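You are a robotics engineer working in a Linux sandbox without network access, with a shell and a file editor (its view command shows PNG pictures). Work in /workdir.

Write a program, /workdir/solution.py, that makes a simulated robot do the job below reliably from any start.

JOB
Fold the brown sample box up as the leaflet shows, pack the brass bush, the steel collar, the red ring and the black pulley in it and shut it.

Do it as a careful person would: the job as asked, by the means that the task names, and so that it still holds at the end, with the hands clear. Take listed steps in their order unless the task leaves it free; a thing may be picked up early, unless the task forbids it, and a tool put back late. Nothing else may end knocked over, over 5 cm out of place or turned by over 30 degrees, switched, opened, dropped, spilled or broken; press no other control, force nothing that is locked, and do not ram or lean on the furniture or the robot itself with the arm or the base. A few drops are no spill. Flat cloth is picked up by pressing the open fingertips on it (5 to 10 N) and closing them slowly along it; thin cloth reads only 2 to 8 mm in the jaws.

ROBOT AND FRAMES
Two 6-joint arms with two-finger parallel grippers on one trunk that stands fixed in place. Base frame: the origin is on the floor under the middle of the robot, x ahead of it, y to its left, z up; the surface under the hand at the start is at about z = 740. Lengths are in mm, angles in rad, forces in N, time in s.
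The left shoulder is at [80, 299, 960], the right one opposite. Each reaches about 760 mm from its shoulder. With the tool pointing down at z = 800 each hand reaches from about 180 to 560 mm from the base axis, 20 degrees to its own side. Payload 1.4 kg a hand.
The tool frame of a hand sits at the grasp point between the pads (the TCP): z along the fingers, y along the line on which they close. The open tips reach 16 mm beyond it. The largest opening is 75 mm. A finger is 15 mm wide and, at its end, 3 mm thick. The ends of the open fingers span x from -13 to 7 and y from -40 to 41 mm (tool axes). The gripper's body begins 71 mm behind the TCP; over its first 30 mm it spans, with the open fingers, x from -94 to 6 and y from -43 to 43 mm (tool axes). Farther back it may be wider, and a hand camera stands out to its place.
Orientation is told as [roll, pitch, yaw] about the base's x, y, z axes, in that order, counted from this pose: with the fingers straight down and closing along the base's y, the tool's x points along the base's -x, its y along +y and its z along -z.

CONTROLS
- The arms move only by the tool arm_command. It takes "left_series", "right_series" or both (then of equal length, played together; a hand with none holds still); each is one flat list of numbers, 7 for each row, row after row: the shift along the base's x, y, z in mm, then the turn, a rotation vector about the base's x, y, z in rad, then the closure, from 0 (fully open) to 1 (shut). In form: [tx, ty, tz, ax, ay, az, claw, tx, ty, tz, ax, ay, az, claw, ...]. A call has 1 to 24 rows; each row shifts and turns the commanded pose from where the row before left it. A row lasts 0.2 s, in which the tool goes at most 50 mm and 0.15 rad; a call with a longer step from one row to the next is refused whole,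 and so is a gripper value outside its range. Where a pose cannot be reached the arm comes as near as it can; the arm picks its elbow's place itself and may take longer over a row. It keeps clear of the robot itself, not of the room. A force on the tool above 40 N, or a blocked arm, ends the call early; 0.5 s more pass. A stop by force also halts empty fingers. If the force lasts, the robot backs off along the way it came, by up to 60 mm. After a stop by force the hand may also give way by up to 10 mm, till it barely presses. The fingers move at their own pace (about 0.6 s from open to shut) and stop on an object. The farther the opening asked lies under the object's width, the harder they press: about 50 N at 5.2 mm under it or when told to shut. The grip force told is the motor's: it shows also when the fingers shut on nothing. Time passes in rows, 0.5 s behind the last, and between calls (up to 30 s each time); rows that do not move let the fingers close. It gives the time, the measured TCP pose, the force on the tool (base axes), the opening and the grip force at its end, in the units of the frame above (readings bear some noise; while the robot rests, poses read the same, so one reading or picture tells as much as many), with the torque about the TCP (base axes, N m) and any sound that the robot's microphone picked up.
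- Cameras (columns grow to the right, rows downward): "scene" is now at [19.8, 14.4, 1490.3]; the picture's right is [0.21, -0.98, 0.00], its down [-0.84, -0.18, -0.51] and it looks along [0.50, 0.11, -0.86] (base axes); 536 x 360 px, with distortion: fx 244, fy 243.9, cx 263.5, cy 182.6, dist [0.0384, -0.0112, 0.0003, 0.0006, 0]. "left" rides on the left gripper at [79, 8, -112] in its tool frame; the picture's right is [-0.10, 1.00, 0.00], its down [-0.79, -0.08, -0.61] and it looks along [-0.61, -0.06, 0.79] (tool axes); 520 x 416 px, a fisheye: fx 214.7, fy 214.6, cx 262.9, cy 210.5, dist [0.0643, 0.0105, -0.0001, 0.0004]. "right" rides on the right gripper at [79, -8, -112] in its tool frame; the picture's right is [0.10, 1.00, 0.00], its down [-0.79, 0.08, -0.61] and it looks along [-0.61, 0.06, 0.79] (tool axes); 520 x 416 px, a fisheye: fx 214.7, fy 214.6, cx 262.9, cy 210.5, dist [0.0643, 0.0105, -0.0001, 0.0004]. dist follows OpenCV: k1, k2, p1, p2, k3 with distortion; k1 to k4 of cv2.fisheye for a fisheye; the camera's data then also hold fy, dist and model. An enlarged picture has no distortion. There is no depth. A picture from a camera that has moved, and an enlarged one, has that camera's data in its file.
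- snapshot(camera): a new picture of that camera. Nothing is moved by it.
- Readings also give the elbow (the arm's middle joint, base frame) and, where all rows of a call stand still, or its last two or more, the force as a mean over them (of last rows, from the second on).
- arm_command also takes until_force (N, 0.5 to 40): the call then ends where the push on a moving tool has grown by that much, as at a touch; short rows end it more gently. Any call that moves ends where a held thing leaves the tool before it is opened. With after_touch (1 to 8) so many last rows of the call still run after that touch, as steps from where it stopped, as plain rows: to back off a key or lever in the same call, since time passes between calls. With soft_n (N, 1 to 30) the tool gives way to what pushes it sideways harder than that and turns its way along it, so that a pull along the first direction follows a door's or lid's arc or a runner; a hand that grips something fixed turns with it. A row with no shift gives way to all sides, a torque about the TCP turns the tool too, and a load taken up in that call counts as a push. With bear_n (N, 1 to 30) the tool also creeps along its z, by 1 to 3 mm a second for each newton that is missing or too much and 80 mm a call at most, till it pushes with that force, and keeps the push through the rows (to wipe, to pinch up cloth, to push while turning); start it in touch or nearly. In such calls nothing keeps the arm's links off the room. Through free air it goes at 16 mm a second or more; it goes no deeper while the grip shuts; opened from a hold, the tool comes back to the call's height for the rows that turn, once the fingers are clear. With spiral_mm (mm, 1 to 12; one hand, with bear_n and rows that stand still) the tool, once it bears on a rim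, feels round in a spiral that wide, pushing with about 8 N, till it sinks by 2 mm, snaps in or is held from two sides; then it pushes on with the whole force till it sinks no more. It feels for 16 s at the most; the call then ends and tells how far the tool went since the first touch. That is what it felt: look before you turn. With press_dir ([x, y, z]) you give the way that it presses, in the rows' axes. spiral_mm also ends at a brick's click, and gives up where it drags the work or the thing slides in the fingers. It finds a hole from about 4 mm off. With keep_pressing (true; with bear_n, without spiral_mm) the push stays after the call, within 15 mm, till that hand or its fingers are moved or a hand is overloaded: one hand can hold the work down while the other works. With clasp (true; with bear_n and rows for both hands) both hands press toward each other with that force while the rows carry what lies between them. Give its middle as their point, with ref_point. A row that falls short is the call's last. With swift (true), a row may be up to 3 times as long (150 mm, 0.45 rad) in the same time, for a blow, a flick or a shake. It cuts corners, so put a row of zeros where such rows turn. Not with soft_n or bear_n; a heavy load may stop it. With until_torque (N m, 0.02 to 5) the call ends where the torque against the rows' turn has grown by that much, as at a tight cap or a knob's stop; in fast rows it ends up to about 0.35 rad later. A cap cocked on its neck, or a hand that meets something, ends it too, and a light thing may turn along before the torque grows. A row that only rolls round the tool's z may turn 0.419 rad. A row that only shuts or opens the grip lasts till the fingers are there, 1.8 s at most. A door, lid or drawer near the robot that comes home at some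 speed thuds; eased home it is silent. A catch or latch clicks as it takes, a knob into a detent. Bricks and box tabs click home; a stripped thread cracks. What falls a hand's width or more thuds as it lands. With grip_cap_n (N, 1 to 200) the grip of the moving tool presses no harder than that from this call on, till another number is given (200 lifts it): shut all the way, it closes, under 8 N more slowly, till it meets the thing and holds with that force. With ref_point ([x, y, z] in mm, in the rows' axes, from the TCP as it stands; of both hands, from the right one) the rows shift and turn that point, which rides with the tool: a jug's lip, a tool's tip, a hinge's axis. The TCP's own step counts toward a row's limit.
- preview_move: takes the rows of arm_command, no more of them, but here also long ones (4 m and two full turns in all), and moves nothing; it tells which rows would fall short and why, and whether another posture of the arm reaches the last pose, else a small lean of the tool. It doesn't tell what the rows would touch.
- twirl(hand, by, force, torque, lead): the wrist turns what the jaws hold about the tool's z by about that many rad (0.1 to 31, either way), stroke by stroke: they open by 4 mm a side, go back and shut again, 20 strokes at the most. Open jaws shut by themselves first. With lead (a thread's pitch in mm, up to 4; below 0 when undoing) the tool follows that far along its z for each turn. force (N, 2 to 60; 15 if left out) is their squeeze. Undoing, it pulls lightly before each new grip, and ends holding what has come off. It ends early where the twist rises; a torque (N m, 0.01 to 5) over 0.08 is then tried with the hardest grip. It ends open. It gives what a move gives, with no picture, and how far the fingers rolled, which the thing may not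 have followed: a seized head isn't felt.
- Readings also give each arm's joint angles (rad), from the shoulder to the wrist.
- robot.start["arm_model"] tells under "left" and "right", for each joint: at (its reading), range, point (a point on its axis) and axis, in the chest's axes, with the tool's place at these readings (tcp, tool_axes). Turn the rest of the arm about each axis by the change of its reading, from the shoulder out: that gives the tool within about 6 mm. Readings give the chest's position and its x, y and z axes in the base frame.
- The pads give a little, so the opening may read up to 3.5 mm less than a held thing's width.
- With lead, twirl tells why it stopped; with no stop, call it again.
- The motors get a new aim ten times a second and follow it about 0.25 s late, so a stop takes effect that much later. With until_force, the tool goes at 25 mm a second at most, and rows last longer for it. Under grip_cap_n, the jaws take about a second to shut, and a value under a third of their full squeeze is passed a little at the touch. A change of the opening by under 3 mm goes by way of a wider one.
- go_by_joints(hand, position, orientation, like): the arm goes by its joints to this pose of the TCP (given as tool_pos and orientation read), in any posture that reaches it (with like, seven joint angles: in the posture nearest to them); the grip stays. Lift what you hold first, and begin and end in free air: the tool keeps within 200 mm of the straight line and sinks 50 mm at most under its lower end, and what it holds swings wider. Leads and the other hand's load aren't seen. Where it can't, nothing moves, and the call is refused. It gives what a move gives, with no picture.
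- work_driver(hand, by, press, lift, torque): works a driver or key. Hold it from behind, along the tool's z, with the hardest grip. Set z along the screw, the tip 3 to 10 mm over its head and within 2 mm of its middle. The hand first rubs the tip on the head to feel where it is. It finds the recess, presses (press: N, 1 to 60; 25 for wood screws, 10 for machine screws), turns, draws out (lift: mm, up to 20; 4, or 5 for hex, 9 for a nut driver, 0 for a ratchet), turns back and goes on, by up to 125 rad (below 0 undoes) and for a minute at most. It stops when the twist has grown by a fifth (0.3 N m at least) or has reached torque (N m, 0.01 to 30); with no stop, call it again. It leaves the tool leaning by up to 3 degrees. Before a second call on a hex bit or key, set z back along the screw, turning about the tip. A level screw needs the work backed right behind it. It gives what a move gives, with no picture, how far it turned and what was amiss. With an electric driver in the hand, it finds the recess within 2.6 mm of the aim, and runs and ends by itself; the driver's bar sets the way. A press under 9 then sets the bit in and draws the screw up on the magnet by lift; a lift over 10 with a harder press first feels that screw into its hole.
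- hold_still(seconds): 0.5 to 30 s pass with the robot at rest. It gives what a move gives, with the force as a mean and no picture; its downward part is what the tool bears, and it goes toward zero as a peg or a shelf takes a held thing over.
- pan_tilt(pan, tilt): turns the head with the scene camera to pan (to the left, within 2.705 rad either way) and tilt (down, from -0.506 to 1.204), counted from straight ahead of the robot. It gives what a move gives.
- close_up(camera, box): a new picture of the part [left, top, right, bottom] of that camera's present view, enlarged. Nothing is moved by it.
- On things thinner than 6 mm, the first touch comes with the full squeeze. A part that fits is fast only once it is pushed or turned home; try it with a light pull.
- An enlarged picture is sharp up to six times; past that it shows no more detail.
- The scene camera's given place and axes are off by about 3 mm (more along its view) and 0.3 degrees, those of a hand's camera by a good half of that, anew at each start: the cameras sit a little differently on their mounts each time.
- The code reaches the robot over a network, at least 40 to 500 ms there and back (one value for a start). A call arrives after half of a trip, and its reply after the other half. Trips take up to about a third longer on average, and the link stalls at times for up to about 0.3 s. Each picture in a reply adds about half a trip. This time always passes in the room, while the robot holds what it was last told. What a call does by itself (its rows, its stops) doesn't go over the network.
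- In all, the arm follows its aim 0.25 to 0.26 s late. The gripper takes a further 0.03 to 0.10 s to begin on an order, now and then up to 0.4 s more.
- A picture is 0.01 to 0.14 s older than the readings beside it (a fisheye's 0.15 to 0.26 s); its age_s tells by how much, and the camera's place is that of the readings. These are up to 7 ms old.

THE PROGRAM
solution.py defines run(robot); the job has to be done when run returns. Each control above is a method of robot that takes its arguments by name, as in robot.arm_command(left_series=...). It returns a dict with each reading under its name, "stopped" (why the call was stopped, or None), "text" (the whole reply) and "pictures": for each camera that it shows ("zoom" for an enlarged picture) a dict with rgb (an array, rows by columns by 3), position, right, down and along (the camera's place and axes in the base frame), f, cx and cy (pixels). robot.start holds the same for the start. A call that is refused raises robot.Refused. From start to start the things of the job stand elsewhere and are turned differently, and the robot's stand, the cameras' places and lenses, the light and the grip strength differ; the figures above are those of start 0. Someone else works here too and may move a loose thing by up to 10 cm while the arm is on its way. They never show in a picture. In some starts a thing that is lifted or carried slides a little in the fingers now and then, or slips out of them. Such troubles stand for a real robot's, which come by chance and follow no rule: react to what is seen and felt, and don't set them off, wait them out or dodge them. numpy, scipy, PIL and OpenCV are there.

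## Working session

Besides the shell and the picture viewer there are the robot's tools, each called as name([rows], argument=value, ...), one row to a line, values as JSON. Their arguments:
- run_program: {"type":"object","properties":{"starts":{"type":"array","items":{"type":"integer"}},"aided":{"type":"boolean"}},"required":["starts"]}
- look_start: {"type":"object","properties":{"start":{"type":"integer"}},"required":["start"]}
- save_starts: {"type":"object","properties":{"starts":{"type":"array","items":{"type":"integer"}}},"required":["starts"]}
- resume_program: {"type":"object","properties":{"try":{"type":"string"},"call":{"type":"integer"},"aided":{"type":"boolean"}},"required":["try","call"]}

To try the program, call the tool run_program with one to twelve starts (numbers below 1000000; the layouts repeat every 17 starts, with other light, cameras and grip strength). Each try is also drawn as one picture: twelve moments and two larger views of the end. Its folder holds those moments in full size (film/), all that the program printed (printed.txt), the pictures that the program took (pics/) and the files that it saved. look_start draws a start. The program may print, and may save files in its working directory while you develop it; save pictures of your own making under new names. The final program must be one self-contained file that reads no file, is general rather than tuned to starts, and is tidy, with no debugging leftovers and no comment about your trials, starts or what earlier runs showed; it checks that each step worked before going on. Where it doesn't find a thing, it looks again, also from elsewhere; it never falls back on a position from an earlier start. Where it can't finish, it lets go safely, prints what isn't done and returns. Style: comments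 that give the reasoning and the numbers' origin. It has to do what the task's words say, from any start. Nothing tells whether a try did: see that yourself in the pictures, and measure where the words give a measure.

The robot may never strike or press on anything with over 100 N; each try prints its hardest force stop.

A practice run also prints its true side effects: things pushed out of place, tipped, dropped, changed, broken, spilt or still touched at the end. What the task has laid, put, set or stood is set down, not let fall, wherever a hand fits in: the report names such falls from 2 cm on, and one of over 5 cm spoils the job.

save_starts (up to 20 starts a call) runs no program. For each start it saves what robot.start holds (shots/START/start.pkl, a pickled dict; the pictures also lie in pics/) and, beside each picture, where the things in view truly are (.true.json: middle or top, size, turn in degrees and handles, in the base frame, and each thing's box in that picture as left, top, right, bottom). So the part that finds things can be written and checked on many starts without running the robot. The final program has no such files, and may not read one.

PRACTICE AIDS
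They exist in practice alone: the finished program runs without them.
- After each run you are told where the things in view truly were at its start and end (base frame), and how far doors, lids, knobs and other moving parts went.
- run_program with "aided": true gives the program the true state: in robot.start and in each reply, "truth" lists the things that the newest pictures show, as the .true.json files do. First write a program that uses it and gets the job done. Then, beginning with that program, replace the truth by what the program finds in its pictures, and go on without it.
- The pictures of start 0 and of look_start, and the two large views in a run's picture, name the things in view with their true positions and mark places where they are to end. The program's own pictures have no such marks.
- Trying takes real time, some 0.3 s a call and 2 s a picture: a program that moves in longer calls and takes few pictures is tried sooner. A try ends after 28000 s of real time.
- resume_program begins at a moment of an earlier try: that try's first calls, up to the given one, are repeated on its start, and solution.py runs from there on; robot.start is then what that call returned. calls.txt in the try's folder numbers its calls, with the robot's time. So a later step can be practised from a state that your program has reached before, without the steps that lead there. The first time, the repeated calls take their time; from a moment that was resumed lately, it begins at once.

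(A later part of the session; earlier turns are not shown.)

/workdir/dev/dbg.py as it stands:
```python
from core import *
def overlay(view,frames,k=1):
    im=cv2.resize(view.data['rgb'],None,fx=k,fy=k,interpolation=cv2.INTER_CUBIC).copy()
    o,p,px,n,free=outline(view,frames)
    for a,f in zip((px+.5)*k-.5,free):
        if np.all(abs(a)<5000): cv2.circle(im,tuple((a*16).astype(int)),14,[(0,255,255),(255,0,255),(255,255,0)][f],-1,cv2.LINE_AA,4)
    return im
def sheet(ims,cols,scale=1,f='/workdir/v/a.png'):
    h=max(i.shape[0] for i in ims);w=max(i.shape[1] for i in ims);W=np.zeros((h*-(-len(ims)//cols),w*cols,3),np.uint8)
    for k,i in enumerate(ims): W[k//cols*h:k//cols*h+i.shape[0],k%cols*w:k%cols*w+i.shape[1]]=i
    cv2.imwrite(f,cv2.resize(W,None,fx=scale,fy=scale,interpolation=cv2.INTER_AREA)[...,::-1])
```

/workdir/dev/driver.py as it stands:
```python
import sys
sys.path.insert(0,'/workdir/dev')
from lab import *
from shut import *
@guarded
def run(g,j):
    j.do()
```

```bash
cd /workdir/dev; cat steps.py | sed -n 1,360p
```

```text
from rig import *

# ---------------------------------------------------------------- folding

# Folded card springs back to 0.56 of the angle at which it was held for some seconds. The board's thickness stops
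# a fold at about 143 degrees, so a wall is bent nearly that far and then stays at 77.
KEPT, MOST = 0.56, 77.0
CREASE_MOMENT = 250.0   # N mm that a long crease resists with
WALL, STRIP, LID = (PANELS[name].width for name in ('front', 'top', 'lid'))


def polar(r, degrees):
    return r * np.array([np.cos(rad(degrees)), np.sin(rad(degrees))])


class Crease:
    """The upright plane across a crease whose parent lies on the bench, and a gripper that closes within it.

    Points are (outward, up) from the crease. The gripper's tilt is in degrees, body inward positive. The hand
    camera is on the side `camera` along the crease, and the body may be pitched that way to gain reach.
    """

    def __init__(self, rig, name, camera, along=0, pitch=0):
        panel, (R, t) = PANELS[name], rig.box.frames()['floor']
        self.out, self.axis = R @ panel.out, R @ panel.axis
        x = self.axis * np.sign(self.axis @ camera)
        self.origin = R @ panel.at + t + along * x
        self.upright = turn(np.cross(Z, x), rad(pitch)) @ np.c_[x, np.cross(-Z, x), -Z]
        self.outer = np.sign(self.upright[:, 1] @ self.out)
        self.corner = 6 * min(1, pitch / 5)

    def point(self, outward, up):
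        return self.origin + self.way(outward, up)

    def way(self, outward, up):
        return outward * self.out + up * Z

    def coordinates(self, point):
        return (point - self.origin) @ np.c_[self.out, Z]

    def tool(self, tilt):
        return turn(self.axis, rad(tilt)) @ self.upright

    def tip(self, outward):
        """The lowest corner of a fingertip that is so far outward of the gripper's middle."""
        return TIP + [self.corner, self.outer * outward, 0]


class Folder:
    """Folds the blank into an open box.

    The `lead` hand is the one on the side of the front wall, the `rear` hand that on the side of the lid. Of two
    panels that come as a pair, the `near` one lies toward the robot.
    """

    def __init__(self, rig):
        self.rig, self.box = rig, rig.box
        self.held_down, self.slid_off = False, None

    # ------------------------------------------------------------ finding and moving the box

    def find_box(self):
        """Find the flat blank and the bench's edges. If a hand hides the blank or it is out of the picture,
        look again with the hands drawn back and the head turned."""
        rig, box = self.rig, self.box
        unknown = box.x, box.P
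        for pan in (None, 0, 0.5, -0.5):
            if pan is not None:
                self.draw_back()
                rig.call('pan_tilt', pan=pan, tilt=1.0)
            box.x, box.P = (state.copy() for state in unknown)
            views = [rig.picture('scene')]
            box.search(views[0], (410, 0), 240, rad(np.arange(0, 360, 8)))
            share, count = box.fit(views[0], (6, 4, 3, 2))
            rig.say('found %.2f %d' % (share, count))
            if share > RECOGNISED and count > 30:
                break
        else:
            raise Trouble('the flat box is not found')
        for hand in HANDS:
            views.append(rig.picture(hand))
            box.fit(views[-1])
        lid_right = np.cos(box.pose[2]) < 0
        self.lead, self.rear = HANDS if lid_right else HANDS[::-1]
        self.far, self.near = '-+' if lid_right else '+-'
        # The bench is green: its near edge is sought within 400 mm of the middle, its ends beyond x = 320.
        grid = np.mgrid[150:500:2, -800:801:8, :1].transpose(1, 2, 3, 0)[:, :, 0] + TABLE * Z
        bench = np.array([np.nan_to_num(view.sample(view.tint, view.project(grid))) < -0.18 for view in views])
        self.edge = grid[np.argmax(bench[0][:, 50:151].mean(1) > 0.25), 0, 0]
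        self.ends = grid[0, bench.any(0)[85:].mean(0) > 0.5, 1][[0, -1]]
        # The box is worked on at a station, square to the robot. At x = 388 the near creases are just clear of
        # the trunk and the far ones in reach; 132 mm to the side, each hand has its half of the blank before it.
        self.middle = np.array([max(self.edge + 88, 388.), 0, np.pi if lid_right else 0])
        self.station = self.middle + 132 * self.own(self.lead)

    @staticmethod
    def own(hand):
        """The direction toward a hand's own side."""
        return Y if hand == 'left' else -Y

    def on_box(self, u, v, z, pose=None):
        """A point given from the middle of the box's floor and from the bench's top."""
        pose = self.box.pose if pose is None else pose
        return np.array([*pose[:2], TABLE]) + turn(Z, pose[2]) @ [u, v, z]

    def gap(self, goal):
        """Shift and turn from the box's place to another."""
        gap = goal - self.box.pose
        return np.r_[gap[:2], (gap[2] + np.pi) % (2 * np.pi) - np.pi]

    def believe(self, **angles):
        """Tell the tracker the (angle, spread) at which a move should have left some creases."""
        for name, (angle, spread) in angles.items():
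            self.box.set_angle(name, angle, spread)
        self.box.loosen(5, 0.03)

    def park(self, *hands):
        """Take hands out of the other's way, and higher than the half-raised lid."""
        self.rig.move({h: self.rig.route(h, 290 * X + 320 * self.own(h) + 900 * Z, DOWN, clear=130) for h in hands})

    def draw_back(self, x=340, y=300, lean=40):
        """Lean both hands back: they then hide little from the head, and their cameras look over the bench."""
        self.rig.move({h: self.rig.route(h, x * X + y * self.own(h) + 920 * Z, leaning(0, lean, 180),
                                         opening=75, clear=175) for h in HANDS}, grip_cap_n=200)

    def drag(self):
        """Slide the box to the station under both hands' shut fingertips, which press on it with 6 N each.
        They grip card twice as well as the bench does; its friction takes a pull of about 3 N from each."""
        rig, box = self.rig, self.box
        u = np.clip((390 - box.pose[0]) / np.cos(box.pose[2]), -55, 55) * (box.angles['side' + self.near] < 15)
        # The hand cameras point at the robot and would meet its body from fingertips nearer than x = 295.
        spots = {h: next(((u, v) for v in row if self.on_box(u, v, 0)[0] > 295), (u, row[-1])) for h, row in (
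            (self.lead, (-140, -105) if box.angles['front'] < 15 else (25,)), (self.rear, (230, 200, 170)))}
        # Inside the box the gripper has to stand nearly upright to clear the walls.
        tools = {h: leaning(0, 10 if spots[h][1] == 25 else 25, 90 * self.own(h)[1]) for h in HANDS}

        def aims(z, pose=None, force=None):
            return {h: rig.aim(h, self.on_box(*spots[h], z, pose), tools[h], force=force and force(h)) for h in HANDS}

        def pull(h):
            return 3.3 * unit(self.on_box(*spots[h], 0, self.station) - self.on_box(*spots[h], 0)) - 6 * Z

        for _ in range(3):
            before = box.pose.copy()
            rig.move({h: rig.route(h, self.on_box(*spots[h], 30), tools[h], opening=0) for h in HANDS})
            for h in (self.lead, self.rear):
                rig.learn_lag(h)
                rig.look(h)
            if np.hypot(*(box.pose - before)[:2]) < 20:
                break
        rig.move({h: [a] for h, a in aims(12).items()}, step=12)
        rig.move({h: [a] for h, a in aims(CARD, force=lambda h: -6 * Z).items()}, step=4)
        for _ in range(3):
            start, gap = box.pose.copy(), self.gap(self.station)
            if np.hypot(*gap[:2]) < 7 and abs(gap[2]) < 0.03:
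                break
            before = np.array([rig.where(h)[0] for h in HANDS])
            way = [aims(CARD, start + gap * k, pull) for k in np.linspace(0, 1, 5)]
            rig.move({h: [a[h] for a in way] for h in HANDS}, step=15)
            # The box has gone with the fingertips, unless one has slid on the card: a look tells.
            after = np.array([rig.where(h)[0] for h in HANDS])
            old, new = before[0] - before[1], after[0] - after[1]
            spin = np.arctan2(np.cross(old, new)[2], old @ new)
            centre = after.mean(0) + turn(Z, spin) @ (self.on_box(0, 0, 0) - before.mean(0))
            box.forget(np.arange(3), [*centre[:2], start[2] + spin], [6, 6, 0.03])
            rig.look(self.lead)
            spots = {h: ((rig.where(h)[0] - self.on_box(0, 0, 0)) @ turn(Z, box.pose[2]))[:2] for h in HANDS}
        rig.move({h: [aims(CARD, force=lambda h: -3 * Z)[h], aims(50)[h]] for h in HANDS}, step=15)
        box.loosen(15, 0.03)

    def hold_down(self):
        """The rear hand presses on the lid: 16 N give more friction than the lead hand's folds push with."""
        rig, hand = self.rig, self.rear
        if self.held_down:
            return
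        R = leaning(0, 25, 90 * self.own(hand)[1])
        rig.travel(hand, self.on_box(0, 240, 30), R, opening=0)
        rig.look(hand)
        spot = self.on_box(0, 240, CARD)
        rig.move({hand: [rig.aim(hand, spot + 9 * Z, R)]}, step=12)
        rig.move({hand: [rig.aim(hand, spot, R, force=-4 * Z)]}, step=4)
        rig.move({hand: [rig.aim(hand, spot, R, force=-16 * Z)]}, step=12)
        self.held_down = True

    def let_go(self, hand):
        """Ease a pressing hand off before it rises, so that it does not flick the box away."""
        rig, (point, R) = self.rig, self.rig.where(hand)
        self.held_down = False
        rig.move({hand: [rig.aim(hand, point, R, force=-3 * Z), rig.aim(hand, point + 40 * Z, R)]}, step=20)

    # ------------------------------------------------------------ raising a panel that lies flat

    def across(self, hand, name, poses, along=0):
        """The way of standing over a crease that reaches all (outward, up, tilt) with the least pitch."""
        lengthwise = name[-1] in '+-'
        # At the front the fingers' broad backs have to clear the ears, which takes some pitch.
        pitches = (0, 10, 20, 30, 38)[2 * (name == 'inner'):]
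        # The box wanders by a centimetre or so under the hand, and may be brought back to the station.
        for shifts, spare in (([-12 * X, 12 * X, self.gap(self.station) * [1, 1, 0]], 0.06), ([-4 * X, 4 * X], 0.06),
                              ([0 * X], 0.04), ([0 * X], 0.01)):
            for pitch in pitches:
                how = dict(camera=self.own(hand) if lengthwise else -X, along=along, pitch=pitch)
                c = Crease(self.rig, name, **how)
                if self.rig.reaches(hand, ((c.point(r, z) + shift, c.tool(tilt))
                                           for r, z, tilt in poses for shift in shifts), spare):
                    return how
        raise Trouble(f'the {hand} hand does not reach the {name}')

    def bend(self, name):
        """A panel's angle; that of the inner wall counts from the front wall, across the top strip."""
        angles = self.box.angles
        return angles[name] + (angles['top'] if name == 'inner' else 0)

    @staticmethod
    def span(name):
        """From the crease to the free edge; the inner wall is taken between its tabs."""
        return 47 if name == 'inner' else PANELS[name].width

    def expect(self, name, angle, spread=10):
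        """Like `believe`, for an angle as `bend` counts it."""
        if name == 'inner':
            # Of the two creases beside the narrow top strip, the inner one takes nearly all of such a fold.
            self.box.set_angle('top', angle / 8, 3)
            angle *= 7 / 8
        self.believe(**{name: (angle, spread)})

    def roll(self, hand, name, along=0, tilts=(16, 48), goal=44):
        """No finger gets under card that lies flat. So one fingertip holds the parent panel down, the other pad
        squeezes the panel's edge, and the hand rocks over the first tip. Each stroke starts from what the last
        one left, till the panel stays at `goal`. The tilts are those for a flat and for a lifted panel."""
        rig, rest, width = self.rig, max(0, self.bend(name)), self.span(name)
        # Seen from above, a few degrees look like a dozen; a pad that has slid off the edge tells better.
        flat = rest < (16 if self.slid_off == name else 4)
        if flat:
            # The pad has only the card's 3 mm to bite on: that takes a hard squeeze and a short stroke, with the
            # inner tip as far from the crease as the 75 mm jaws allow. It presses enough not to slide.
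            inside, strokes, tilt, press, squeeze = min(66 - width, 22), 1, tilts[0], 23, 15 - 2 * (name == 'inner')
        else:
            inside, strokes, tilt, press, squeeze = 5 + 6 * (name == 'inner'), 3, tilts[1], 13, 12
        opening = inside + width + 9
        # Before its first look from there, a stretched arm may hang 2 cm lower than is thought.
        hover = max(polar(width, rest)[1] + 22, 32)
        how = self.across(hand, name, [(20, max(hover, 60), -3), (20, 0, -3), (-5, 10, tilt)], along)
        c = Crease(rig, name, **how)
        rig.travel(hand, c.point(-inside, hover), c.tool(-3), c.tip(-opening / 2), opening)
        rig.look(hand)
        if abs(self.bend(name) - rest) > 6 or flat and self.bend(name) > 6 and self.slid_off != name:
            return
        c, self.slid_off = Crease(rig, name, **how), None
        # Pitched and tilted too far, the hand would stand on its camera.
        tilt = min(tilt, 66 - 0.8 * how['pitch'])

        def on_tip(a, w, press=0, moment=0, up=CARD / 2, opening=None):
            """Aim with the inner tip on its spot, at a tilt and with the jaws w mm apart."""
            return rig.aim(hand, c.point(-inside, up), c.tool(a), c.tip(-w / 2), -press * Z, moment * c.axis, opening)

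        def squeezed(a):
            """Opening and fold at a tilt, with the edge sticking to the pad."""
            meets = np.arcsin(min(1, (inside * np.sin(rad(a)) + polar(width, rest)[1] + CARD) / width))
            return inside * np.cos(rad(a)) + width * np.cos(meets), a + deg(meets)

        # At a tilt of -3 degrees the outer tip is a card's thickness lower than the inner one.
        rig.settle(hand, c.point(-inside, 10), c.tool(-3), c.tip(-opening / 2))
        rig.move({hand: [on_tip(-3, opening, 4, -100)]}, step=3)
        for _ in range(strokes):
            span = squeezed(-3)[0]
            rig.move({hand: [on_tip(-3, opening, 8, -100)]}, step=20)
            try:
                # A moment brings the outer tip down on the bench too; it is eased till that tip slides to the edge.
                for moment in (-650, -300, 0, 250) if flat else (-100,):
                    rig.move({hand: [on_tip(-3, span, min(press, 20), moment)]}, step=20)
                    rig.grip(hand, span - 8 if flat else 0, grip_cap_n=10)
                    rig.report(hand, name, 'shut')
                    if rig.width(hand) < span + 2:
                        break
                way = [on_tip(-3, span, press, max(moment, -200) * flat, opening=0)] * (1 + 2 * flat)
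                way += [on_tip(a, squeezed(a)[0], press, CREASE_MOMENT) for a in np.linspace(0, tilt, 5)[1:]]
                rig.move({hand: way}, step=15, spin=0.05 if flat else 0.1, grip_cap_n=squeeze)
                rig.wait(1.5 if flat else 2)
            except Trouble:
                # The edge has sprung off the pad or jolted it; the look at the end tells what the stroke has left.
                break
            rig.report(hand, name, 'held')
            if rig.width(hand) < 1.5 and not flat:
                self.slid_off, rest = name, min(rest, 6) if rest < 20 else rest
            else:
                rest = max(rest, KEPT * squeezed(tilt * (0.5 if rig.width(hand) < 15 and flat else 1))[1] - 3)
            rig.move({hand: [on_tip(tilt, rig.width(hand), 8, CREASE_MOMENT / 2),
                             on_tip(0.8 * tilt, opening, 8, opening=opening)]}, step=25)
            if rest > goal or self.slid_off:
                break
        rig.grip(hand, opening)
        rig.move({hand: [on_tip(0.3 * tilt, opening, up=12), on_tip(0, opening, up=60)]}, step=25)
        self.expect(name, rest, 4 if self.slid_off else 10)
        rig.look(hand)

    def take_hold(self, hand, name, how, tilt):
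        """Straddle a raised panel and shut on it, which brings it into line with the fingers.
        Returns how far from the crease the fingertips hold it; None if it is too low for that or slips out."""
        rig, width = self.rig, self.span(name)

        def plan():
            """Along the fingers: the panel's edge, and the tips 19 mm past it or as deep as the bench allows.
            Across them: the two tips, 12 mm inside the panel and 6 mm outside its edge."""
            level, out = polar(width, 90 + tilt - self.bend(name))
            r = max(level - 19, 12, (out + 8) * np.tan(rad(-tilt)))
            return level, r, r * out / level - 12, out + 6

        def pose(r, out):
            c = Crease(rig, name, **how)
            return c.point(*(polar(r, 90 + tilt) + polar(out, tilt))), c.tool(tilt), c.tip(0)

        level, r, inner, outer = plan()
        opening = outer - inner + 4
        rig.travel(hand, *pose(level + 20, outer - opening / 2), opening)
        rig.look(hand)
        level, r, inner, outer = plan()
        if level - r < 9:
            return None
        middle = outer - opening / 2
        rig.settle(hand, *pose(level + 5, middle), tries=1)
        rig.move({hand: [rig.aim(hand, *pose(r, middle))]}, step=8)
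        # Shut by steps, or the slanted panel would strike the pad upward.
        rig.push(hand, [rig.aim(hand, *pose(r, middle * (1 - k)), opening=opening * (1 - k) + 4 * k)
                        for k in np.linspace(0, 1, 7)[1:]], step=8)
        rig.report(hand, name, 'caught')
        # Fingers that feel 5 N take that for a hold and squeeze no harder till they have eased off. A panel that
        # stood within 30 degrees of their line stays between them meanwhile; a flatter one might spring out.
        if rig.reply[hand + '_grip_force'] > 4.5 and level > 0.86 * width:
            rig.push(hand, [(*rig.sent[hand], rig.width(hand) + 5)])
        # The edge rises as it comes into line and takes the pad along. The hand follows only now that it has bitten.
        r += 0.6 * (width - level)
        rig.push(hand, [rig.aim(hand, *pose(r, 0), opening=0)] * 2, step=4)
        rig.report(hand, name, 'pinched')
        if 1 < rig.width(hand) < 9:
            return r
        rig.say('lost ' + name)
        rig.push(hand, [(*rig.sent[hand], opening), rig.aim(hand, *pose(level + 30, middle))], step=15)
        self.expect(name, self.bend(name))
        rig.look(hand)
        return None

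    def overfold(self, hand, name, along):
        """Pinch a raised panel and bend it to 139 degrees, just short of its stop, so that it stays upright."""
        rig, most = self.rig, 139
        # The wrist bends only so far away from the robot. Where it runs out, the box is drawn nearer meanwhile.
        for nearer in (0, 15, 30, 45):
            try:
                how = self.across(hand, name, [(25, 60, 0), (nearer - 15, 15, most - 90)], along)
                break
            except Trouble:
                if nearer == 45 or name[-1] != self.near:
                    raise
        r = self.take_hold(hand, name, how, 0)
        if r is None:
            return
        # Held by a panel, the box goes where the hand goes: back to the station, if it has wandered.
        start, gap = self.box.pose.copy(), self.gap(self.station)
        for share in (1, 0.5, 0):
            self.box.forget(np.arange(3), start + share * gap, [4, 4, 0.02])
```

```bash
cd /workdir/dev; cat steps.py | sed -n 360,720p
```

```text
            self.box.forget(np.arange(3), start + share * gap, [4, 4, 0.02])
            c = Crease(rig, name, **how)
            if rig.reaches(hand, [(c.point(*polar(r, most)) + nearer * c.out, c.tool(most - 90), c.tip(0))], 0.02):
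                break

        def at(angle, load, r=r):
            """Under load the hand also bears down with 4 N, or the box would tip up instead of folding."""
            point = c.point(*polar(r, angle)) + nearer * (angle - 90) / (most - 90) * c.out
            return rig.aim(hand, point, c.tool(angle - 90), c.tip(0), -4 * load * Z, CREASE_MOMENT * load * c.axis)

        rig.push(hand, [at(90, 0)], step=6, spin=0.04)
        rig.push(hand, [at(a, 1) for a in np.linspace(90, most, 4)], step=15, spin=0.1)
        rig.wait(3)
        rig.report(hand, name, 'over')
        # A panel that has slipped out on the way is left about as low as it was.
        rest = MOST if rig.width(hand) > 1 else 36
        rig.move({hand: [at(110, 0.6), at(90, 0.3)]}, step=20)
        rig.grip(hand, 40)
        rig.move({hand: [at(90, 0, 70)]}, step=20)
        self.expect(name, rest)
        rig.look(hand)

    def fold_ear(self, name):
        """Pinch an ear from above and turn it to 138 degrees about its crease. A push would only lean the side
        wall over."""
        rig, hand, ear, side = self.rig, self.lead, PANELS[name], PANELS[name].parent
        twist = np.sign((self.box.frames()[name][0] @ ear.axis)[2])

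        def grasp(angle, lean=90, up=0):
            """Fingertips 18 mm down the ear and 35 mm from its crease; the camera swings by the robot's side.
            The pinch will turn the ear by 10 degrees, so the fingers start that way."""
            R, t = self.box.frames(**{name: angle, side: lean})[name]
            x = unit(R @ ear.out * [1, 1, 0]) * (1 if name[-1] == self.far else -1)
            point = R @ [np.sign(ear.at[0]) * 119.5, ear.at[1] + 35 * ear.out[1], 0] + t + up * Z
            return point, turn(Z, rad(10 * twist * (angle < 10))) @ np.c_[x, np.cross(-Z, x), -Z]

        start, lean = self.box.angles[name], self.box.angles[side]
        rig.travel(hand, *grasp(start, lean, 45), opening=40, clear=80)
        rig.look(hand)
        start, lean = self.box.angles[name], self.box.angles[side]
        rig.settle(hand, *grasp(start, lean, 26), tries=1)
        rig.move({hand: [rig.aim(hand, *grasp(start, lean))]}, step=10)
        rig.move({hand: [rig.aim(hand, *grasp(max(start, 10)), opening=0)]}, step=4)
        rig.grip(hand, 0)
        rig.report(hand, name, 'pinched')
        if rig.width(hand) < 1:
            raise Trouble(f'the {name} is not between the fingers')
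        rig.move({hand: [rig.aim(hand, *grasp(a)) for a in np.linspace(max(start, 10), 138, 10)]}, step=12)
        rig.wait(2.5)
        rig.report(hand, name, 'held')
        rig.move({hand: [rig.aim(hand, *grasp(a)) for a in np.linspace(138, 80, 4)]}, step=15)
        rig.grip(hand, 30)
        rig.move({hand: [rig.aim(hand, *grasp(80, 85, 50))]}, step=15)
        self.box.set_angle(name, MOST, 6)
        self.box.set_angle(side, lean, 4)
        self.box.loosen(4, 0.03)
        rig.look(hand)

    # ------------------------------------------------------------ the double front wall

    def over_front(self):
        """How the lead hand stands to follow the inner wall from the bench to over the ears."""
        return self.across(self.lead, 'inner', [(45, 25, -45), (-60, 75, 35), (-35, 47, 45)])

    def raise_front(self):
        """Lift the inner wall's edge, pinch it, and carry it up till the front wall stays at about 34 degrees.
        This comes first because a wall that is still straight is stiff enough to lift the front by."""
        rig, hand, how = self.rig, self.lead, self.over_front()
        for _ in range(8):
            if self.bend('inner') < 17:
                self.roll(hand, 'inner', 0, (36, 40), 20)
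            elif r := self.take_hold(hand, 'inner', how, -45):
                break
        else:
            raise Trouble('the inner wall does not come up')
        c = Crease(rig, 'front', **how)

        def at(front, top, inner, force=0, heading=0):
            place = polar(WALL, front) + polar(STRIP, front + top) + polar(r, front + top + inner)
            return rig.aim(hand, c.point(*place), c.tool(front + top + inner - 90), c.tip(0),
                           c.way(*polar(force, heading)), -55 * (force > 0) * c.axis)

        # 5 N across the front wall make its crease's moment.
        rig.move({hand: [at(f, 14, 31 - f / 8, 5, f + 90) for f in np.linspace(8, 66, 6)]}, step=15)
        rig.report(hand, 'front', 'up r%.0f' % r)
        rig.wait(2)
        rig.move({hand: [at(f, 6, 22) for f in (50, 36)]}, step=12)
        rig.grip(hand, 22)
        self.believe(front=(34, 6), top=(4, 3), inner=(16, 6))

    def fold_top(self):
        """Of the two creases beside the narrow top strip, the one that yields first takes all of a fold. So the
        fingers slide down over the strip, which leaves only the outer one free, and bend that."""
        rig, hand, how = self.rig, self.lead, self.over_front()
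        c = Crease(rig, 'front', **how)

        def pose(front, heading, r=0):
            """The fingers in line with an inner wall at that heading, their tips r mm from the outer crease."""
            return c.point(*(polar(WALL, front) + polar(r, heading))), c.tool(heading - 90), c.tip(0)

        if np.linalg.norm(rig.where(hand)[0] - c.origin) > 120:
            front = self.box.angles['front']
            rig.travel(hand, *pose(front, front + self.bend('inner'), 70), 22, 110)
        rig.look(hand)
        c, front = Crease(rig, 'front', **how), self.box.angles['front']
        heading = front + self.bend('inner')
        rig.settle(hand, *pose(front, heading, 20), tries=1)
        rig.settle(hand, *pose(front, heading, -2))
        # A squeeze of 22 N straightens the inner crease, yet lets the tips give where they overlap the outer one.
        rig.grip(hand, 0, grip_cap_n=22)
        rig.report(hand, 'front', 'pinched')
        if not 1 < rig.width(hand) < 9:
            raise Trouble('the inner wall is not between the fingers')
        # The hand leans in while it lays the front wall back, and learns on the way how hard that wall resists.
        resists = 4
        for front, heading in ((32, 80), (30, 97), (26, 112), (18, 114), (12, 114), (12, 114)):
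            point, R, at = pose(front, heading)
            force = c.way(*polar(-3, front) + polar(resists, front - 90))
            rig.push(hand, [rig.aim(hand, point, R, at, force, 280 * c.axis)] * 2, step=8, spin=0.1)
            outward, up = c.coordinates(rig.where(hand, at)[0])
            resists += 1 + np.clip(0.15 * (deg(np.arctan2(up, outward)) - front), -2, 1.5)
        rig.wait(3)
        rig.report(hand, 'front', 'top held')
        rig.push(hand, [rig.aim(hand, *pose(26, 95, 4))], step=12)
        rig.grip(hand, 35)
        rig.move({hand: [rig.aim(hand, *pose(26, 95, 85))]}, step=20, grip_cap_n=200)
        self.believe(front=(26, 10), top=(48, 12), inner=(15, 3))
        rig.look(hand)

    def both_tips(self, c, *way):
        """Lead the fingertips through a series of (inner tip, outer tip, inward force, downward force) at the
        front crease; tells where the two are then."""
        rig, hand, aims = self.rig, self.lead, []
        for inner, outer, inward, down in way:
            line = np.subtract(outer, inner)
            opening, tilt = np.hypot(*line), deg(np.arctan2(line[1], line[0]))
            # Once the jaws are narrow, the inward force acts at the outer tip, which adds a moment.
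            aims.append(rig.aim(hand, c.point(*inner), c.tool(tilt), c.tip(-opening / 2), c.way(-inward, -down),
                                inward * line[1] * (opening < 50) * c.axis, opening))
        rig.push(hand, aims, step=6, spin=0.08)
        rig.report(hand, 'front', '%s %s' % (np.round(np.r_[way[-1]]), c.coordinates(rig.where(hand, c.tip(-rig.width(hand) / 2))[0])))
        return [c.coordinates(rig.where(hand, c.tip(s * rig.width(hand) / 2))[0]) for s in (-1, 1)]

    def roll_in(self, how):
        """Roll the inner wall in over the front ears. One fingertip leads it; the other keeps the front upright.
        Returns the front crease as it lies then."""
        rig, hand, wide = self.rig, self.lead, polar(62, -30)

        def on_wall(front, bend):
            """A point on the inner wall's outer face, 32 mm from its crease."""
            heading = front + bend
            return polar(WALL, front) + polar(STRIP, heading - 15) + polar(32, heading) + polar(CARD / 2, heading - 90)

        c, front = Crease(rig, 'front', **how), self.box.angles['front']
        rig.travel(hand, c.point(*on_wall(front - 12, self.bend('inner'))), c.tool(-30), c.tip(-31), 62, 130)
        rig.look(hand)
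        c, front = Crease(rig, 'front', **how), self.box.angles['front']
        self.both_tips(c, *[(on_wall(f, bend), on_wall(f, bend) + wide, *polar(1 + (f - front) / 15, f + bend - 75))
                            for f, bend in np.linspace((front, self.bend('inner') + 4), (74, 96), 5)])
        # The sides lean out, so the ears' corners stand some 6 mm too high. Pressing on them rights the sides.
        self.both_tips(c, ((-29, 52), (-29, 52) + wide, 1.5, 6))
        self.both_tips(c, ((-29, 48), (-29, 48) + wide, 0.5, 12))
        self.both_tips(c, *[((-30, 48), outer, 1 + k, 9 - k) for k, outer in enumerate(((16, 23), (9, 26), (2, 29)))])
        # That has dragged the ears far in, where they prop the wall up. Each time it is eased they spring back,
        # till it dips 10 mm under the walls' tops. The outer tip pushes just enough to stay at the front crease.
        inward = 4
        for load in (10, 12, 13, 14, 16, 18, 20):
            if load in (12, 14, 18):
                # The wall's spring may have slid the box from under the holding hand.
                self.believe(front=(82, 6), top=(86, 4), inner=(22, 6), **{'side' + k: (88, 3) for k in '+-'},
                             **{'front ear' + k: (95, 10) for k in '+-'})
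                self.box.follow(rig.picture(hand))
                c = Crease(rig, 'front', **how)
            for lift in (0, 3, 6):
                inner, outer = self.both_tips(c, ((-28, 57 + lift), (2, 35 + lift), inward, 0.5))
                inward = np.clip(inward + 0.35 * (outer[0] - CARD / 2), 2, 8)
                if inner[1] > 55.5:
                    break
            if self.both_tips(c, ((-30, 46), (2, 28), inward - 1, load))[0][1] < 39:
                break
        else:
            raise Trouble('the inner wall does not go down over the ears')
        arc = [(-5, 49.5) + polar(31, 180 + dip) + polar(CARD / 2, 90 + dip) for dip in (30, 42, 55)]
        self.both_tips(c, *[(tip, (3, min(26, tip[1])), 1.5, 4) for tip in arc])
        return c

    def seat_tabs(self, c):
        """Squeeze the foot of the double wall shut, then slide the pads down it under a lighter squeeze, harder
        and harder but short of the robot's stop at 40 N. Tells whether the tabs have clicked into their slots."""
        rig, hand, clicks = self.rig, self.lead, self.rig.clicks
        load = 4
        for _ in range(4):
            # The pads drag on the card: the load is raised till the tips are 13 mm over the floor.
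            above = self.both_tips(c, ((-24, 12), (4, 12), 0, load))[0][1] - 13
            load += np.clip(0.4 * above, -4, 3)
            if abs(above) < 3.5:
                break
        rig.push(hand, [rig.aim(hand, c.point(-3, 12), c.tool(0), opening=0)], step=5)
        rig.push(hand, [(*rig.sent[hand], 0)])
        place = rig.where(hand)[0]
        for force in (8, 20, 26, 30, 33):
            # Two walls and an ear are 9 mm thick; jaws that stay wider have not got the wall shut.
            if rig.clicks > clicks or rig.width(hand) > 11:
                break
            rig.push(hand, [rig.aim(hand, place, c.tool(0), force=-force * Z)], step=8, grip_cap_n=20)
            rig.wait(1)
            rig.report(hand, 'front', 'drag %d %.1f' % (force, (rig.where(hand)[0] - c.origin)[2]))
        rig.push(hand, [rig.aim(hand, rig.where(hand)[0], c.tool(0), force=-2 * Z)], step=15)
        rig.push(hand, [rig.aim(hand, c.point(-8, 14), c.tool(0), opening=28)], step=3, grip_cap_n=200)
        return rig.clicks > clicks

    def lock_front(self):
        """Roll the inner wall in, unless it hangs inside already, and lock it with its tabs."""
        rig, hand = self.rig, self.lead
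        how = self.across(hand, 'front', [(75, 70, -30), (10, 55, -30), (-3, 5, 0)])
        if self.bend('inner') < 150:
            c = self.roll_in(how)
        else:
            c = Crease(rig, 'front', **how)
            rig.travel(hand, c.point(-10, 75), c.tool(0), opening=45, clear=90)
            rig.look(hand)
            c = Crease(rig, 'front', **how)
            rig.move({hand: [rig.aim(hand, c.point(-12, 20), c.tool(0))]}, step=10)
        if not any(self.seat_tabs(c) for _ in range(4)):
            raise Trouble('the tabs do not click into their slots')
        rig.push(hand, [rig.aim(hand, c.point(-3, 90), c.tool(0))], step=20)
        # The locked wall holds the sides and the ears square.
        self.believe(top=(80, 1), inner=(100, 1),
                     **{name: (89.5, 1) for name in ('front', 'side+', 'side-', 'front ear+', 'front ear-')})
        rig.look(hand)

    # ------------------------------------------------------------ the back wall

    def over_floor(self, swung):
        """The lead hand's tool over the floor: at 0 it closes along the back crease with its camera to the front,
        at 1 it has swung round a quarter turn and leans out of the lid's way."""
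        front, side = deg(self.box.pose[2]) - 90, self.own(self.lead)[1]
        return turn(Y, rad(-12 * swung)) @ leaning(front - 180 + side * 90 * swung, 15 + 25 * swung, front)

    def hold_ears(self):
        """The back ears spring out over the back wall and would wedge it. The lead hand's open fingers draw both
        in, and their tips then stand on the floor, which holds the box down as well."""
        rig, hand = self.rig, self.lead
        rig.travel(hand, self.on_box(0, 108, 70), self.over_floor(0), opening=75, clear=80)
        rig.look(hand)
        R = self.over_floor(0)
        # The tips go down 33 mm behind the back crease, and from there forward, 10 mm over the card.
        rig.settle(hand, self.on_box(0, 110, 50), R, tries=1)
        rig.settle(hand, self.on_box(0, 110, 13 + 33 * np.tan(rad(self.box.angles['back']))), R, tries=1)
        rig.settle(hand, self.on_box(0, 52, 13), R)
        spot = self.on_box(0, 52, CARD)
        rig.move({hand: [rig.aim(hand, spot, R, force=-4 * Z)]}, step=4)
        rig.move({hand: [rig.aim(hand, spot, R, force=-12 * Z)]}, step=10)

    def lift_lid(self):
        """Lift the lid by its flap, far enough for a finger to get under it once it has sprung back."""
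        rig, hand = self.rig, self.rear
        how = self.across(hand, 'flap', [(0, 25, 0), (-60, 140, 25)])
        r = self.take_hold(hand, 'flap', how, 0)
        if r is None:
            raise Trouble('the flap is not between the fingers')
        c = Crease(rig, 'back', **how)

        def at(back, lid, flap, outward=0, up=0, r=r):
            place = polar(WALL, back) + polar(LID, back + lid) + polar(r, back + lid + flap)
            return rig.aim(hand, c.point(*place), c.tool(back + lid + flap - 90), c.tip(0), c.way(outward, up))

        rig.push(hand, [at(0, 0, 90, 2, -6)], step=8)
        self.hold_ears()
        # A pull of 2 N along the lid keeps its own crease from taking the fold.
        for back, lid, flap in ((3, 3, 85), (12, 8, 78), (22, 10, 74), (33, 10, 72)):
            pull = polar(2, back + lid) + polar(2, back + lid + 90)
            rig.move({hand: [at(back, lid, flap, *pull)]}, step=12, spin=0.1)
        rig.wait(2)
        rig.move({hand: [at(22, 6, 76), at(14, 3, 80)]}, step=15)
        rig.grip(hand, 40)
        rig.move({hand: [at(14, 3, 80, r=70)]}, step=20)
        self.believe(back=(13, 5), lid=(4, 4), **{'back ear' + k: (112, 6) for k in '+-'})
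        rig.look(hand)

    @staticmethod
    def on_lid(c, back, lid, r=128, off=0, force=0):
        """Pose and force for the rear hand's shut fingertips on the lid's outer face, r mm from its crease."""
        place = polar(WALL, back) + polar(r, back + lid) + polar(CARD + off, back + lid - 90)
        # Under a low lid the fingers' sloping back carries its corner, so the tips stay that much below it.
        place += polar((LID - r) * np.tan(rad(max(0, 50 - back - lid))), back + lid - 90)
        return c.point(*place), c.tool(-50), TIP, c.way(*polar(force, back + lid + 80))

    def raise_back(self):
        """Push the back wall upright by the lid, which bends by 6 to 8 degrees under the push. Both then sink
        back together, far enough to pack the box from above."""
        rig, lead, rear = self.rig, self.lead, self.rear
        c, back, lid = Crease(rig, 'back', -X), self.box.angles['back'], self.box.angles['lid']
        if back + lid < 8:
            raise Trouble('the lid does not stay off the bench')
        corner = polar(WALL, back) + polar(LID, back + lid)
        rig.travel(rear, c.point(*(corner + [30, -10])), c.tool(-50), opening=0, clear=corner[1] + 60)
        rig.move({rear: [rig.aim(rear, *self.on_lid(c, back, lid, off=3))]}, step=12)
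        for b in np.linspace(back, 48, 4)[1:]:
            rig.move({rear: [rig.aim(rear, *self.on_lid(c, b, lid + 6, force=2))]}, step=15)
        # From here on the back wall itself keeps the ears in, and the lead hand has to make way for the lid.
        spot = rig.where(lead)[0]
        rig.move({lead: [rig.aim(lead, spot, self.over_floor(0), force=-10 * Z, opening=0)]})
        rig.grip(lead, 0)
        rig.move({lead: [rig.aim(lead, spot, self.over_floor(k), force=-10 * Z) for k in np.linspace(0, 1, 7)]})
        for b in (60, 72, 84):
            rig.move({rear: [rig.aim(rear, *self.on_lid(c, b, lid + 8, force=2))]}, step=15)
        rig.report(rear, 'lid', 'up')
        rig.wait(2)
        rig.move({rear: [rig.aim(rear, *self.on_lid(c, b, lid, off=off))
                         for b, off in ((75, 0), (60, 0), (45, 10), (42, 40))]}, step=25)
        self.believe(back=(40, 6), lid=(1, 2), **{'back ear' + k: (85, 3) for k in '+-'})
        self.park(rear)
        rig.look('scene')

    def centre_box(self):
        """The lead hand, still on the floor, slides the box to where both hands reach into it, and lets go."""
        rig, hand = self.rig, self.lead
        (point, R), shift = rig.where(hand), self.gap(self.middle) * [1, 1, 0]
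        rig.move({hand: [rig.aim(hand, point + k * shift, R, force=2.5 * unit(shift) - 7 * Z)
                         for k in (0, 0.5, 1)]}, step=15)
        self.box.forget(np.arange(2), self.box.pose[:2] + (rig.where(hand)[0] - point)[:2], [5, 5])
        self.box.loosen(0, 0.08)
        self.let_go(hand)
        self.park(hand)
        rig.look('scene')

    def hold_front(self, goal, camera):
        """The lead hand takes the box by its double wall and holds it down. If the box is well off a goal, the
        hand first slides it there and a camera checks on that."""
        rig, hand = self.rig, self.lead
        c = Crease(rig, 'front', -X)
        rig.travel(hand, c.point(-3, 80), c.tool(0), opening=30, clear=90)
        rig.look(hand)
        c = Crease(rig, 'front', -X)
        rig.settle(hand, c.point(-3, 62), c.tool(0), tries=1)
        rig.move({hand: [rig.aim(hand, c.point(-3, 32), c.tool(0))]}, step=12)
        rig.grip(hand, 0)
        rig.report(hand, 'front', 'pinched')
        if not 5 < rig.width(hand) < 12:
            raise Trouble('the front wall is not between the fingers')
        gap = self.gap(goal)
        if np.hypot(*gap[:2]) > 28 or abs(gap[2]) > 0.13:
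            self.box.forget(np.arange(3), self.box.pose + gap, [8, 8, 0.06])
            c = Crease(rig, 'front', -X)
            rig.push(hand, [rig.aim(hand, c.point(-3, 32), c.tool(0), force=2 * unit(gap * [1, 1, 0]))] * 3,
                     step=12, spin=0.06)
            rig.look(camera)
            c = Crease(rig, 'front', -X)
        rig.push(hand, [rig.aim(hand, c.point(-3, 32), c.tool(0), force=-5 * Z)], step=8)
```

```bash
cd /workdir; cp dev/driver.py solution.py; cat dev/lg.sh; sed -n 1,87p dev/lab.py
```

```text
#!/bin/bash
# lg.sh run [grep-pattern] [width]
for d in /workdir/runs/$1*; do echo "#### $d"; grep -E "${2:-.}" $d/log.txt | sed 's/  look //; s/ z[0-2] tilt0//' | cut -c1-${3:-200}; done
"""Development wrapper: log, truth, overlays, resume."""
import pickle, glob, os, time, traceback
import rig as _rig
from rig import *
from dbg import overlay
np.set_printoptions(precision=1,suppress=True,linewidth=200)
LOG=open('log.txt','w')
def log(*a): print(*a,file=LOG,flush=True)
SHORT={'right side':'side+','left side':'side-','right front ear':'front ear+','left front ear':'front ear-','right back ear':'back ear+','left back ear':'back ear-','front wall':'front','wall top':'top','inner wall':'inner','back wall':'back','lid':'lid','lid flap':'flap','right lid wing':'wing+','left lid wing':'wing-'}
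AB={n:''.join(w[0] for w in n.split())+(n[-1] if n[-1] in '+-' else n[1]) for n in HINGES}
START=int(os.getcwd().split('start')[-1]) if 'start' in os.getcwd() else -1
CUR=[None];_follow=Tracker.follow
def follow(box,view):
    r=_follow(box,view);s=CUR[0]
    if s: cv2.imwrite(f'ov{s.n:03d}.png',overlay(view,box.frames())[...,::-1]);log('  look',view.camera,'%.2f'%r,s.state())
    return r
Tracker.follow=follow
def _tinit(t,*a):
    Exception.__init__(t,*a)
    if CUR[0] and 'not reach' not in a[0] and 'stopped' not in a[0]: log('  ??',CUR[0].n,a[0][:120])
Trouble.__init__=_tinit
def start_at(j,k):
    plan=j.plan()[k:];j.plan=lambda:plan
class Lab(Rig):
    def __init__(s,robot):
        s.clicks=0;s.truth={};s.n=0;s.rec=[];s.np=0;s.resumed=False
        if robot.start['t']>0.5:
            r=robot.start;best=(1e9,)
            for f in sorted(glob.glob(f'/workdir/runs/*start{START}/state.pkl'))[-40:]:
                fh=open(f,'rb')
                while True:
                    try: key,blob=pickle.load(fh)
                    except Exception: break
                    d=abs(r['t']-key[0])*.05+sum(np.linalg.norm(np.array(r[h+'_tool_pos'])-k) for h,k in zip(HANDS,key[1:]))
                    if d<=best[0]+1e-9: best=(d,blob,f)
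            s.__dict__.update(pickle.loads(best[1]));s.robot=robot;s.reply={**s.reply,**r};s.resumed=True;s.box.__dict__.setdefault('casts',{c:np.array([v,0]) for c,v in s.box.__dict__.get('grey',{}).items()});log('resumed',round(best[0],2),best[2],'call',s.n)
        else: Rig.__init__(s,robot)
        s.note(robot.start)
    def note(s,r):
        for t in r.get('truth',[]): s.truth[t['name']]=t
        now={t['name']:t for t in r.get('truth',[])}
        if now: s.fresh=set(now)
        if 'brown sample box lid' in now and 'brown sample box' in now and 'brown sample box back wall' not in now:
            d=np.array(now['brown sample box lid']['pivot'])-now['brown sample box']['centre'];n='brown sample box back wall'
            s.truth[n]={'now':deg(np.arctan2(d[2]-125*np.sin(rad(now['brown sample box']['tilt'])),np.hypot(*d[:2])-76.5))};s.fresh.add(n)
    def save(s):
        s.job={k:v for k,v in s.jobref.__dict__.items() if k not in('rig','box','plan')};d={k:v for k,v in s.__dict__.items() if k not in('robot','reply','jobref')};d['reply']={k:v for k,v in s.reply.items() if k not in('pictures','truth','text')}
        with open('state.pkl','ab') as f: pickle.dump(((s.reply['t'],*[np.array(s.reply[h+'_tool_pos']) for h in HANDS]),pickle.dumps(d)),f)
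    def call(s,name,**k):
        s.save()
        r=Rig.call(s,name,**k);s.n+=1;s.note(r)
        if name in('arm_command','hold_still'):
            extra=[l for l in r['text'].split('\n') if l and not l.startswith(('t:','left_','right_','chest','head','left joints','right joints','stops so far'))]
            if extra: log('   >',s.n,' | '.join(extra)[:220])
        return r
    def ta(s): return {SHORT[n[17:]]:t['now'] for n,t in s.truth.items() if 'now' in t and n[17:] in SHORT}
    def tpose(s):
        b=s.truth['brown sample box'];return np.array([*b['centre'][:2],rad(b['yaw'])])
    def state(s):
        p=s.box.pose;ta=s.ta();A=s.box.angles;o=f"#{s.n} t{s.reply['t']:.0f} box {p[0]:.0f},{p[1]:.0f},{deg(p[2])%360:.0f}"
        if 'brown sample box' in s.truth:
            b=s.truth['brown sample box'];o+=f" (true {b['centre'][0]:.0f},{b['centre'][1]:.0f},{b['yaw']%360:.0f} z{b['centre'][2]-740:.0f} tilt{b['tilt']})"
        return o+' '+' '.join(f"{AB[n]}={A[n]:.0f}"+(f"({ta[n]:.0f})" if n in ta else '') for n in HINGES if abs(A[n])>2 or abs(ta.get(n,0))>2)
    def picture(s,camera):
        view=Rig.picture(s,camera)
        pickle.dump((view.data,camera,view.q,s.box.x,s.box.P,s.box.casts,{**s.ta(),**{n:s.truth[n] for n in PARTS if n in s.fresh}}),open(f'view{s.n:03d}.pkl','wb'))
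        cv2.imwrite(f'ov{s.n:03d}.png',view.data['rgb'][...,::-1]);CUR[0]=s;return view
    def report(s,h,name,tag):
        r=s.reply;ta={SHORT[n[17:]]:t['now'] for n,t in s.truth.items() if 'now' in t and n[17:] in SHORT and n in s.fresh};log('   ',s.n,tag,name,'w%.1f g%.0f'%(s.width(h),r[h+'_grip_force']),'F',np.array(r[h+'_force']),'M',np.array(r[h+'_moment'])*10,' '.join(f'{AB[n]}={a:.1f}' for n,a in ta.items() if abs(a)>2 and name in PANELS and (n==name or n in ancestry(name) or name in ancestry(n) or name=='front' and n[:4] in('side','fron') or name=="lid" and n[:4]!="fron" and n not in("top","inner"))))
    def note_mishap(s,t): s.say('TROUBLE '+repr(t)[:160]+' @ '+' '.join(f'{f.name}:{f.lineno}' for f in traceback.extract_tb(t.__traceback__)[1:]))
    def say(s,t): log('  !!',s.n,t)
    def note_part(s,name,p,cam):
        t=s.truth.get(name)
        log('   ',s.n,'part',name,cam,p if p is None else p-TABLE*Z,'err',None if p is None or t is None else (p-t['centre'])[:2],'true z',t and (t['centre'][2]-740,t['tilt']))
    def snap(s,camera,box=None):
        picture=(s.call('snapshot',camera=camera)['pictures'][camera] if box is None else s.call('close_up',camera=camera,box=box)['pictures']['zoom'])
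        cv2.imwrite(f'ov{s.n:03d}.png',picture['rgb'][...,::-1])
def guarded(f):
    def run(robot):
        from shut import Job
        g=Lab(robot);job=Job(g)
        if g.resumed: job.__dict__.update(g.job);job.rig=g;job.box=g.box
        g.jobref=job
        try: f(g,job)
        except Exception: log(''.join(l+'\n' for l in traceback.format_exc().split('\n')[-14:] if '^^' not in l and '~~' not in l))
        g.save();log('END',g.state())
    return run
```

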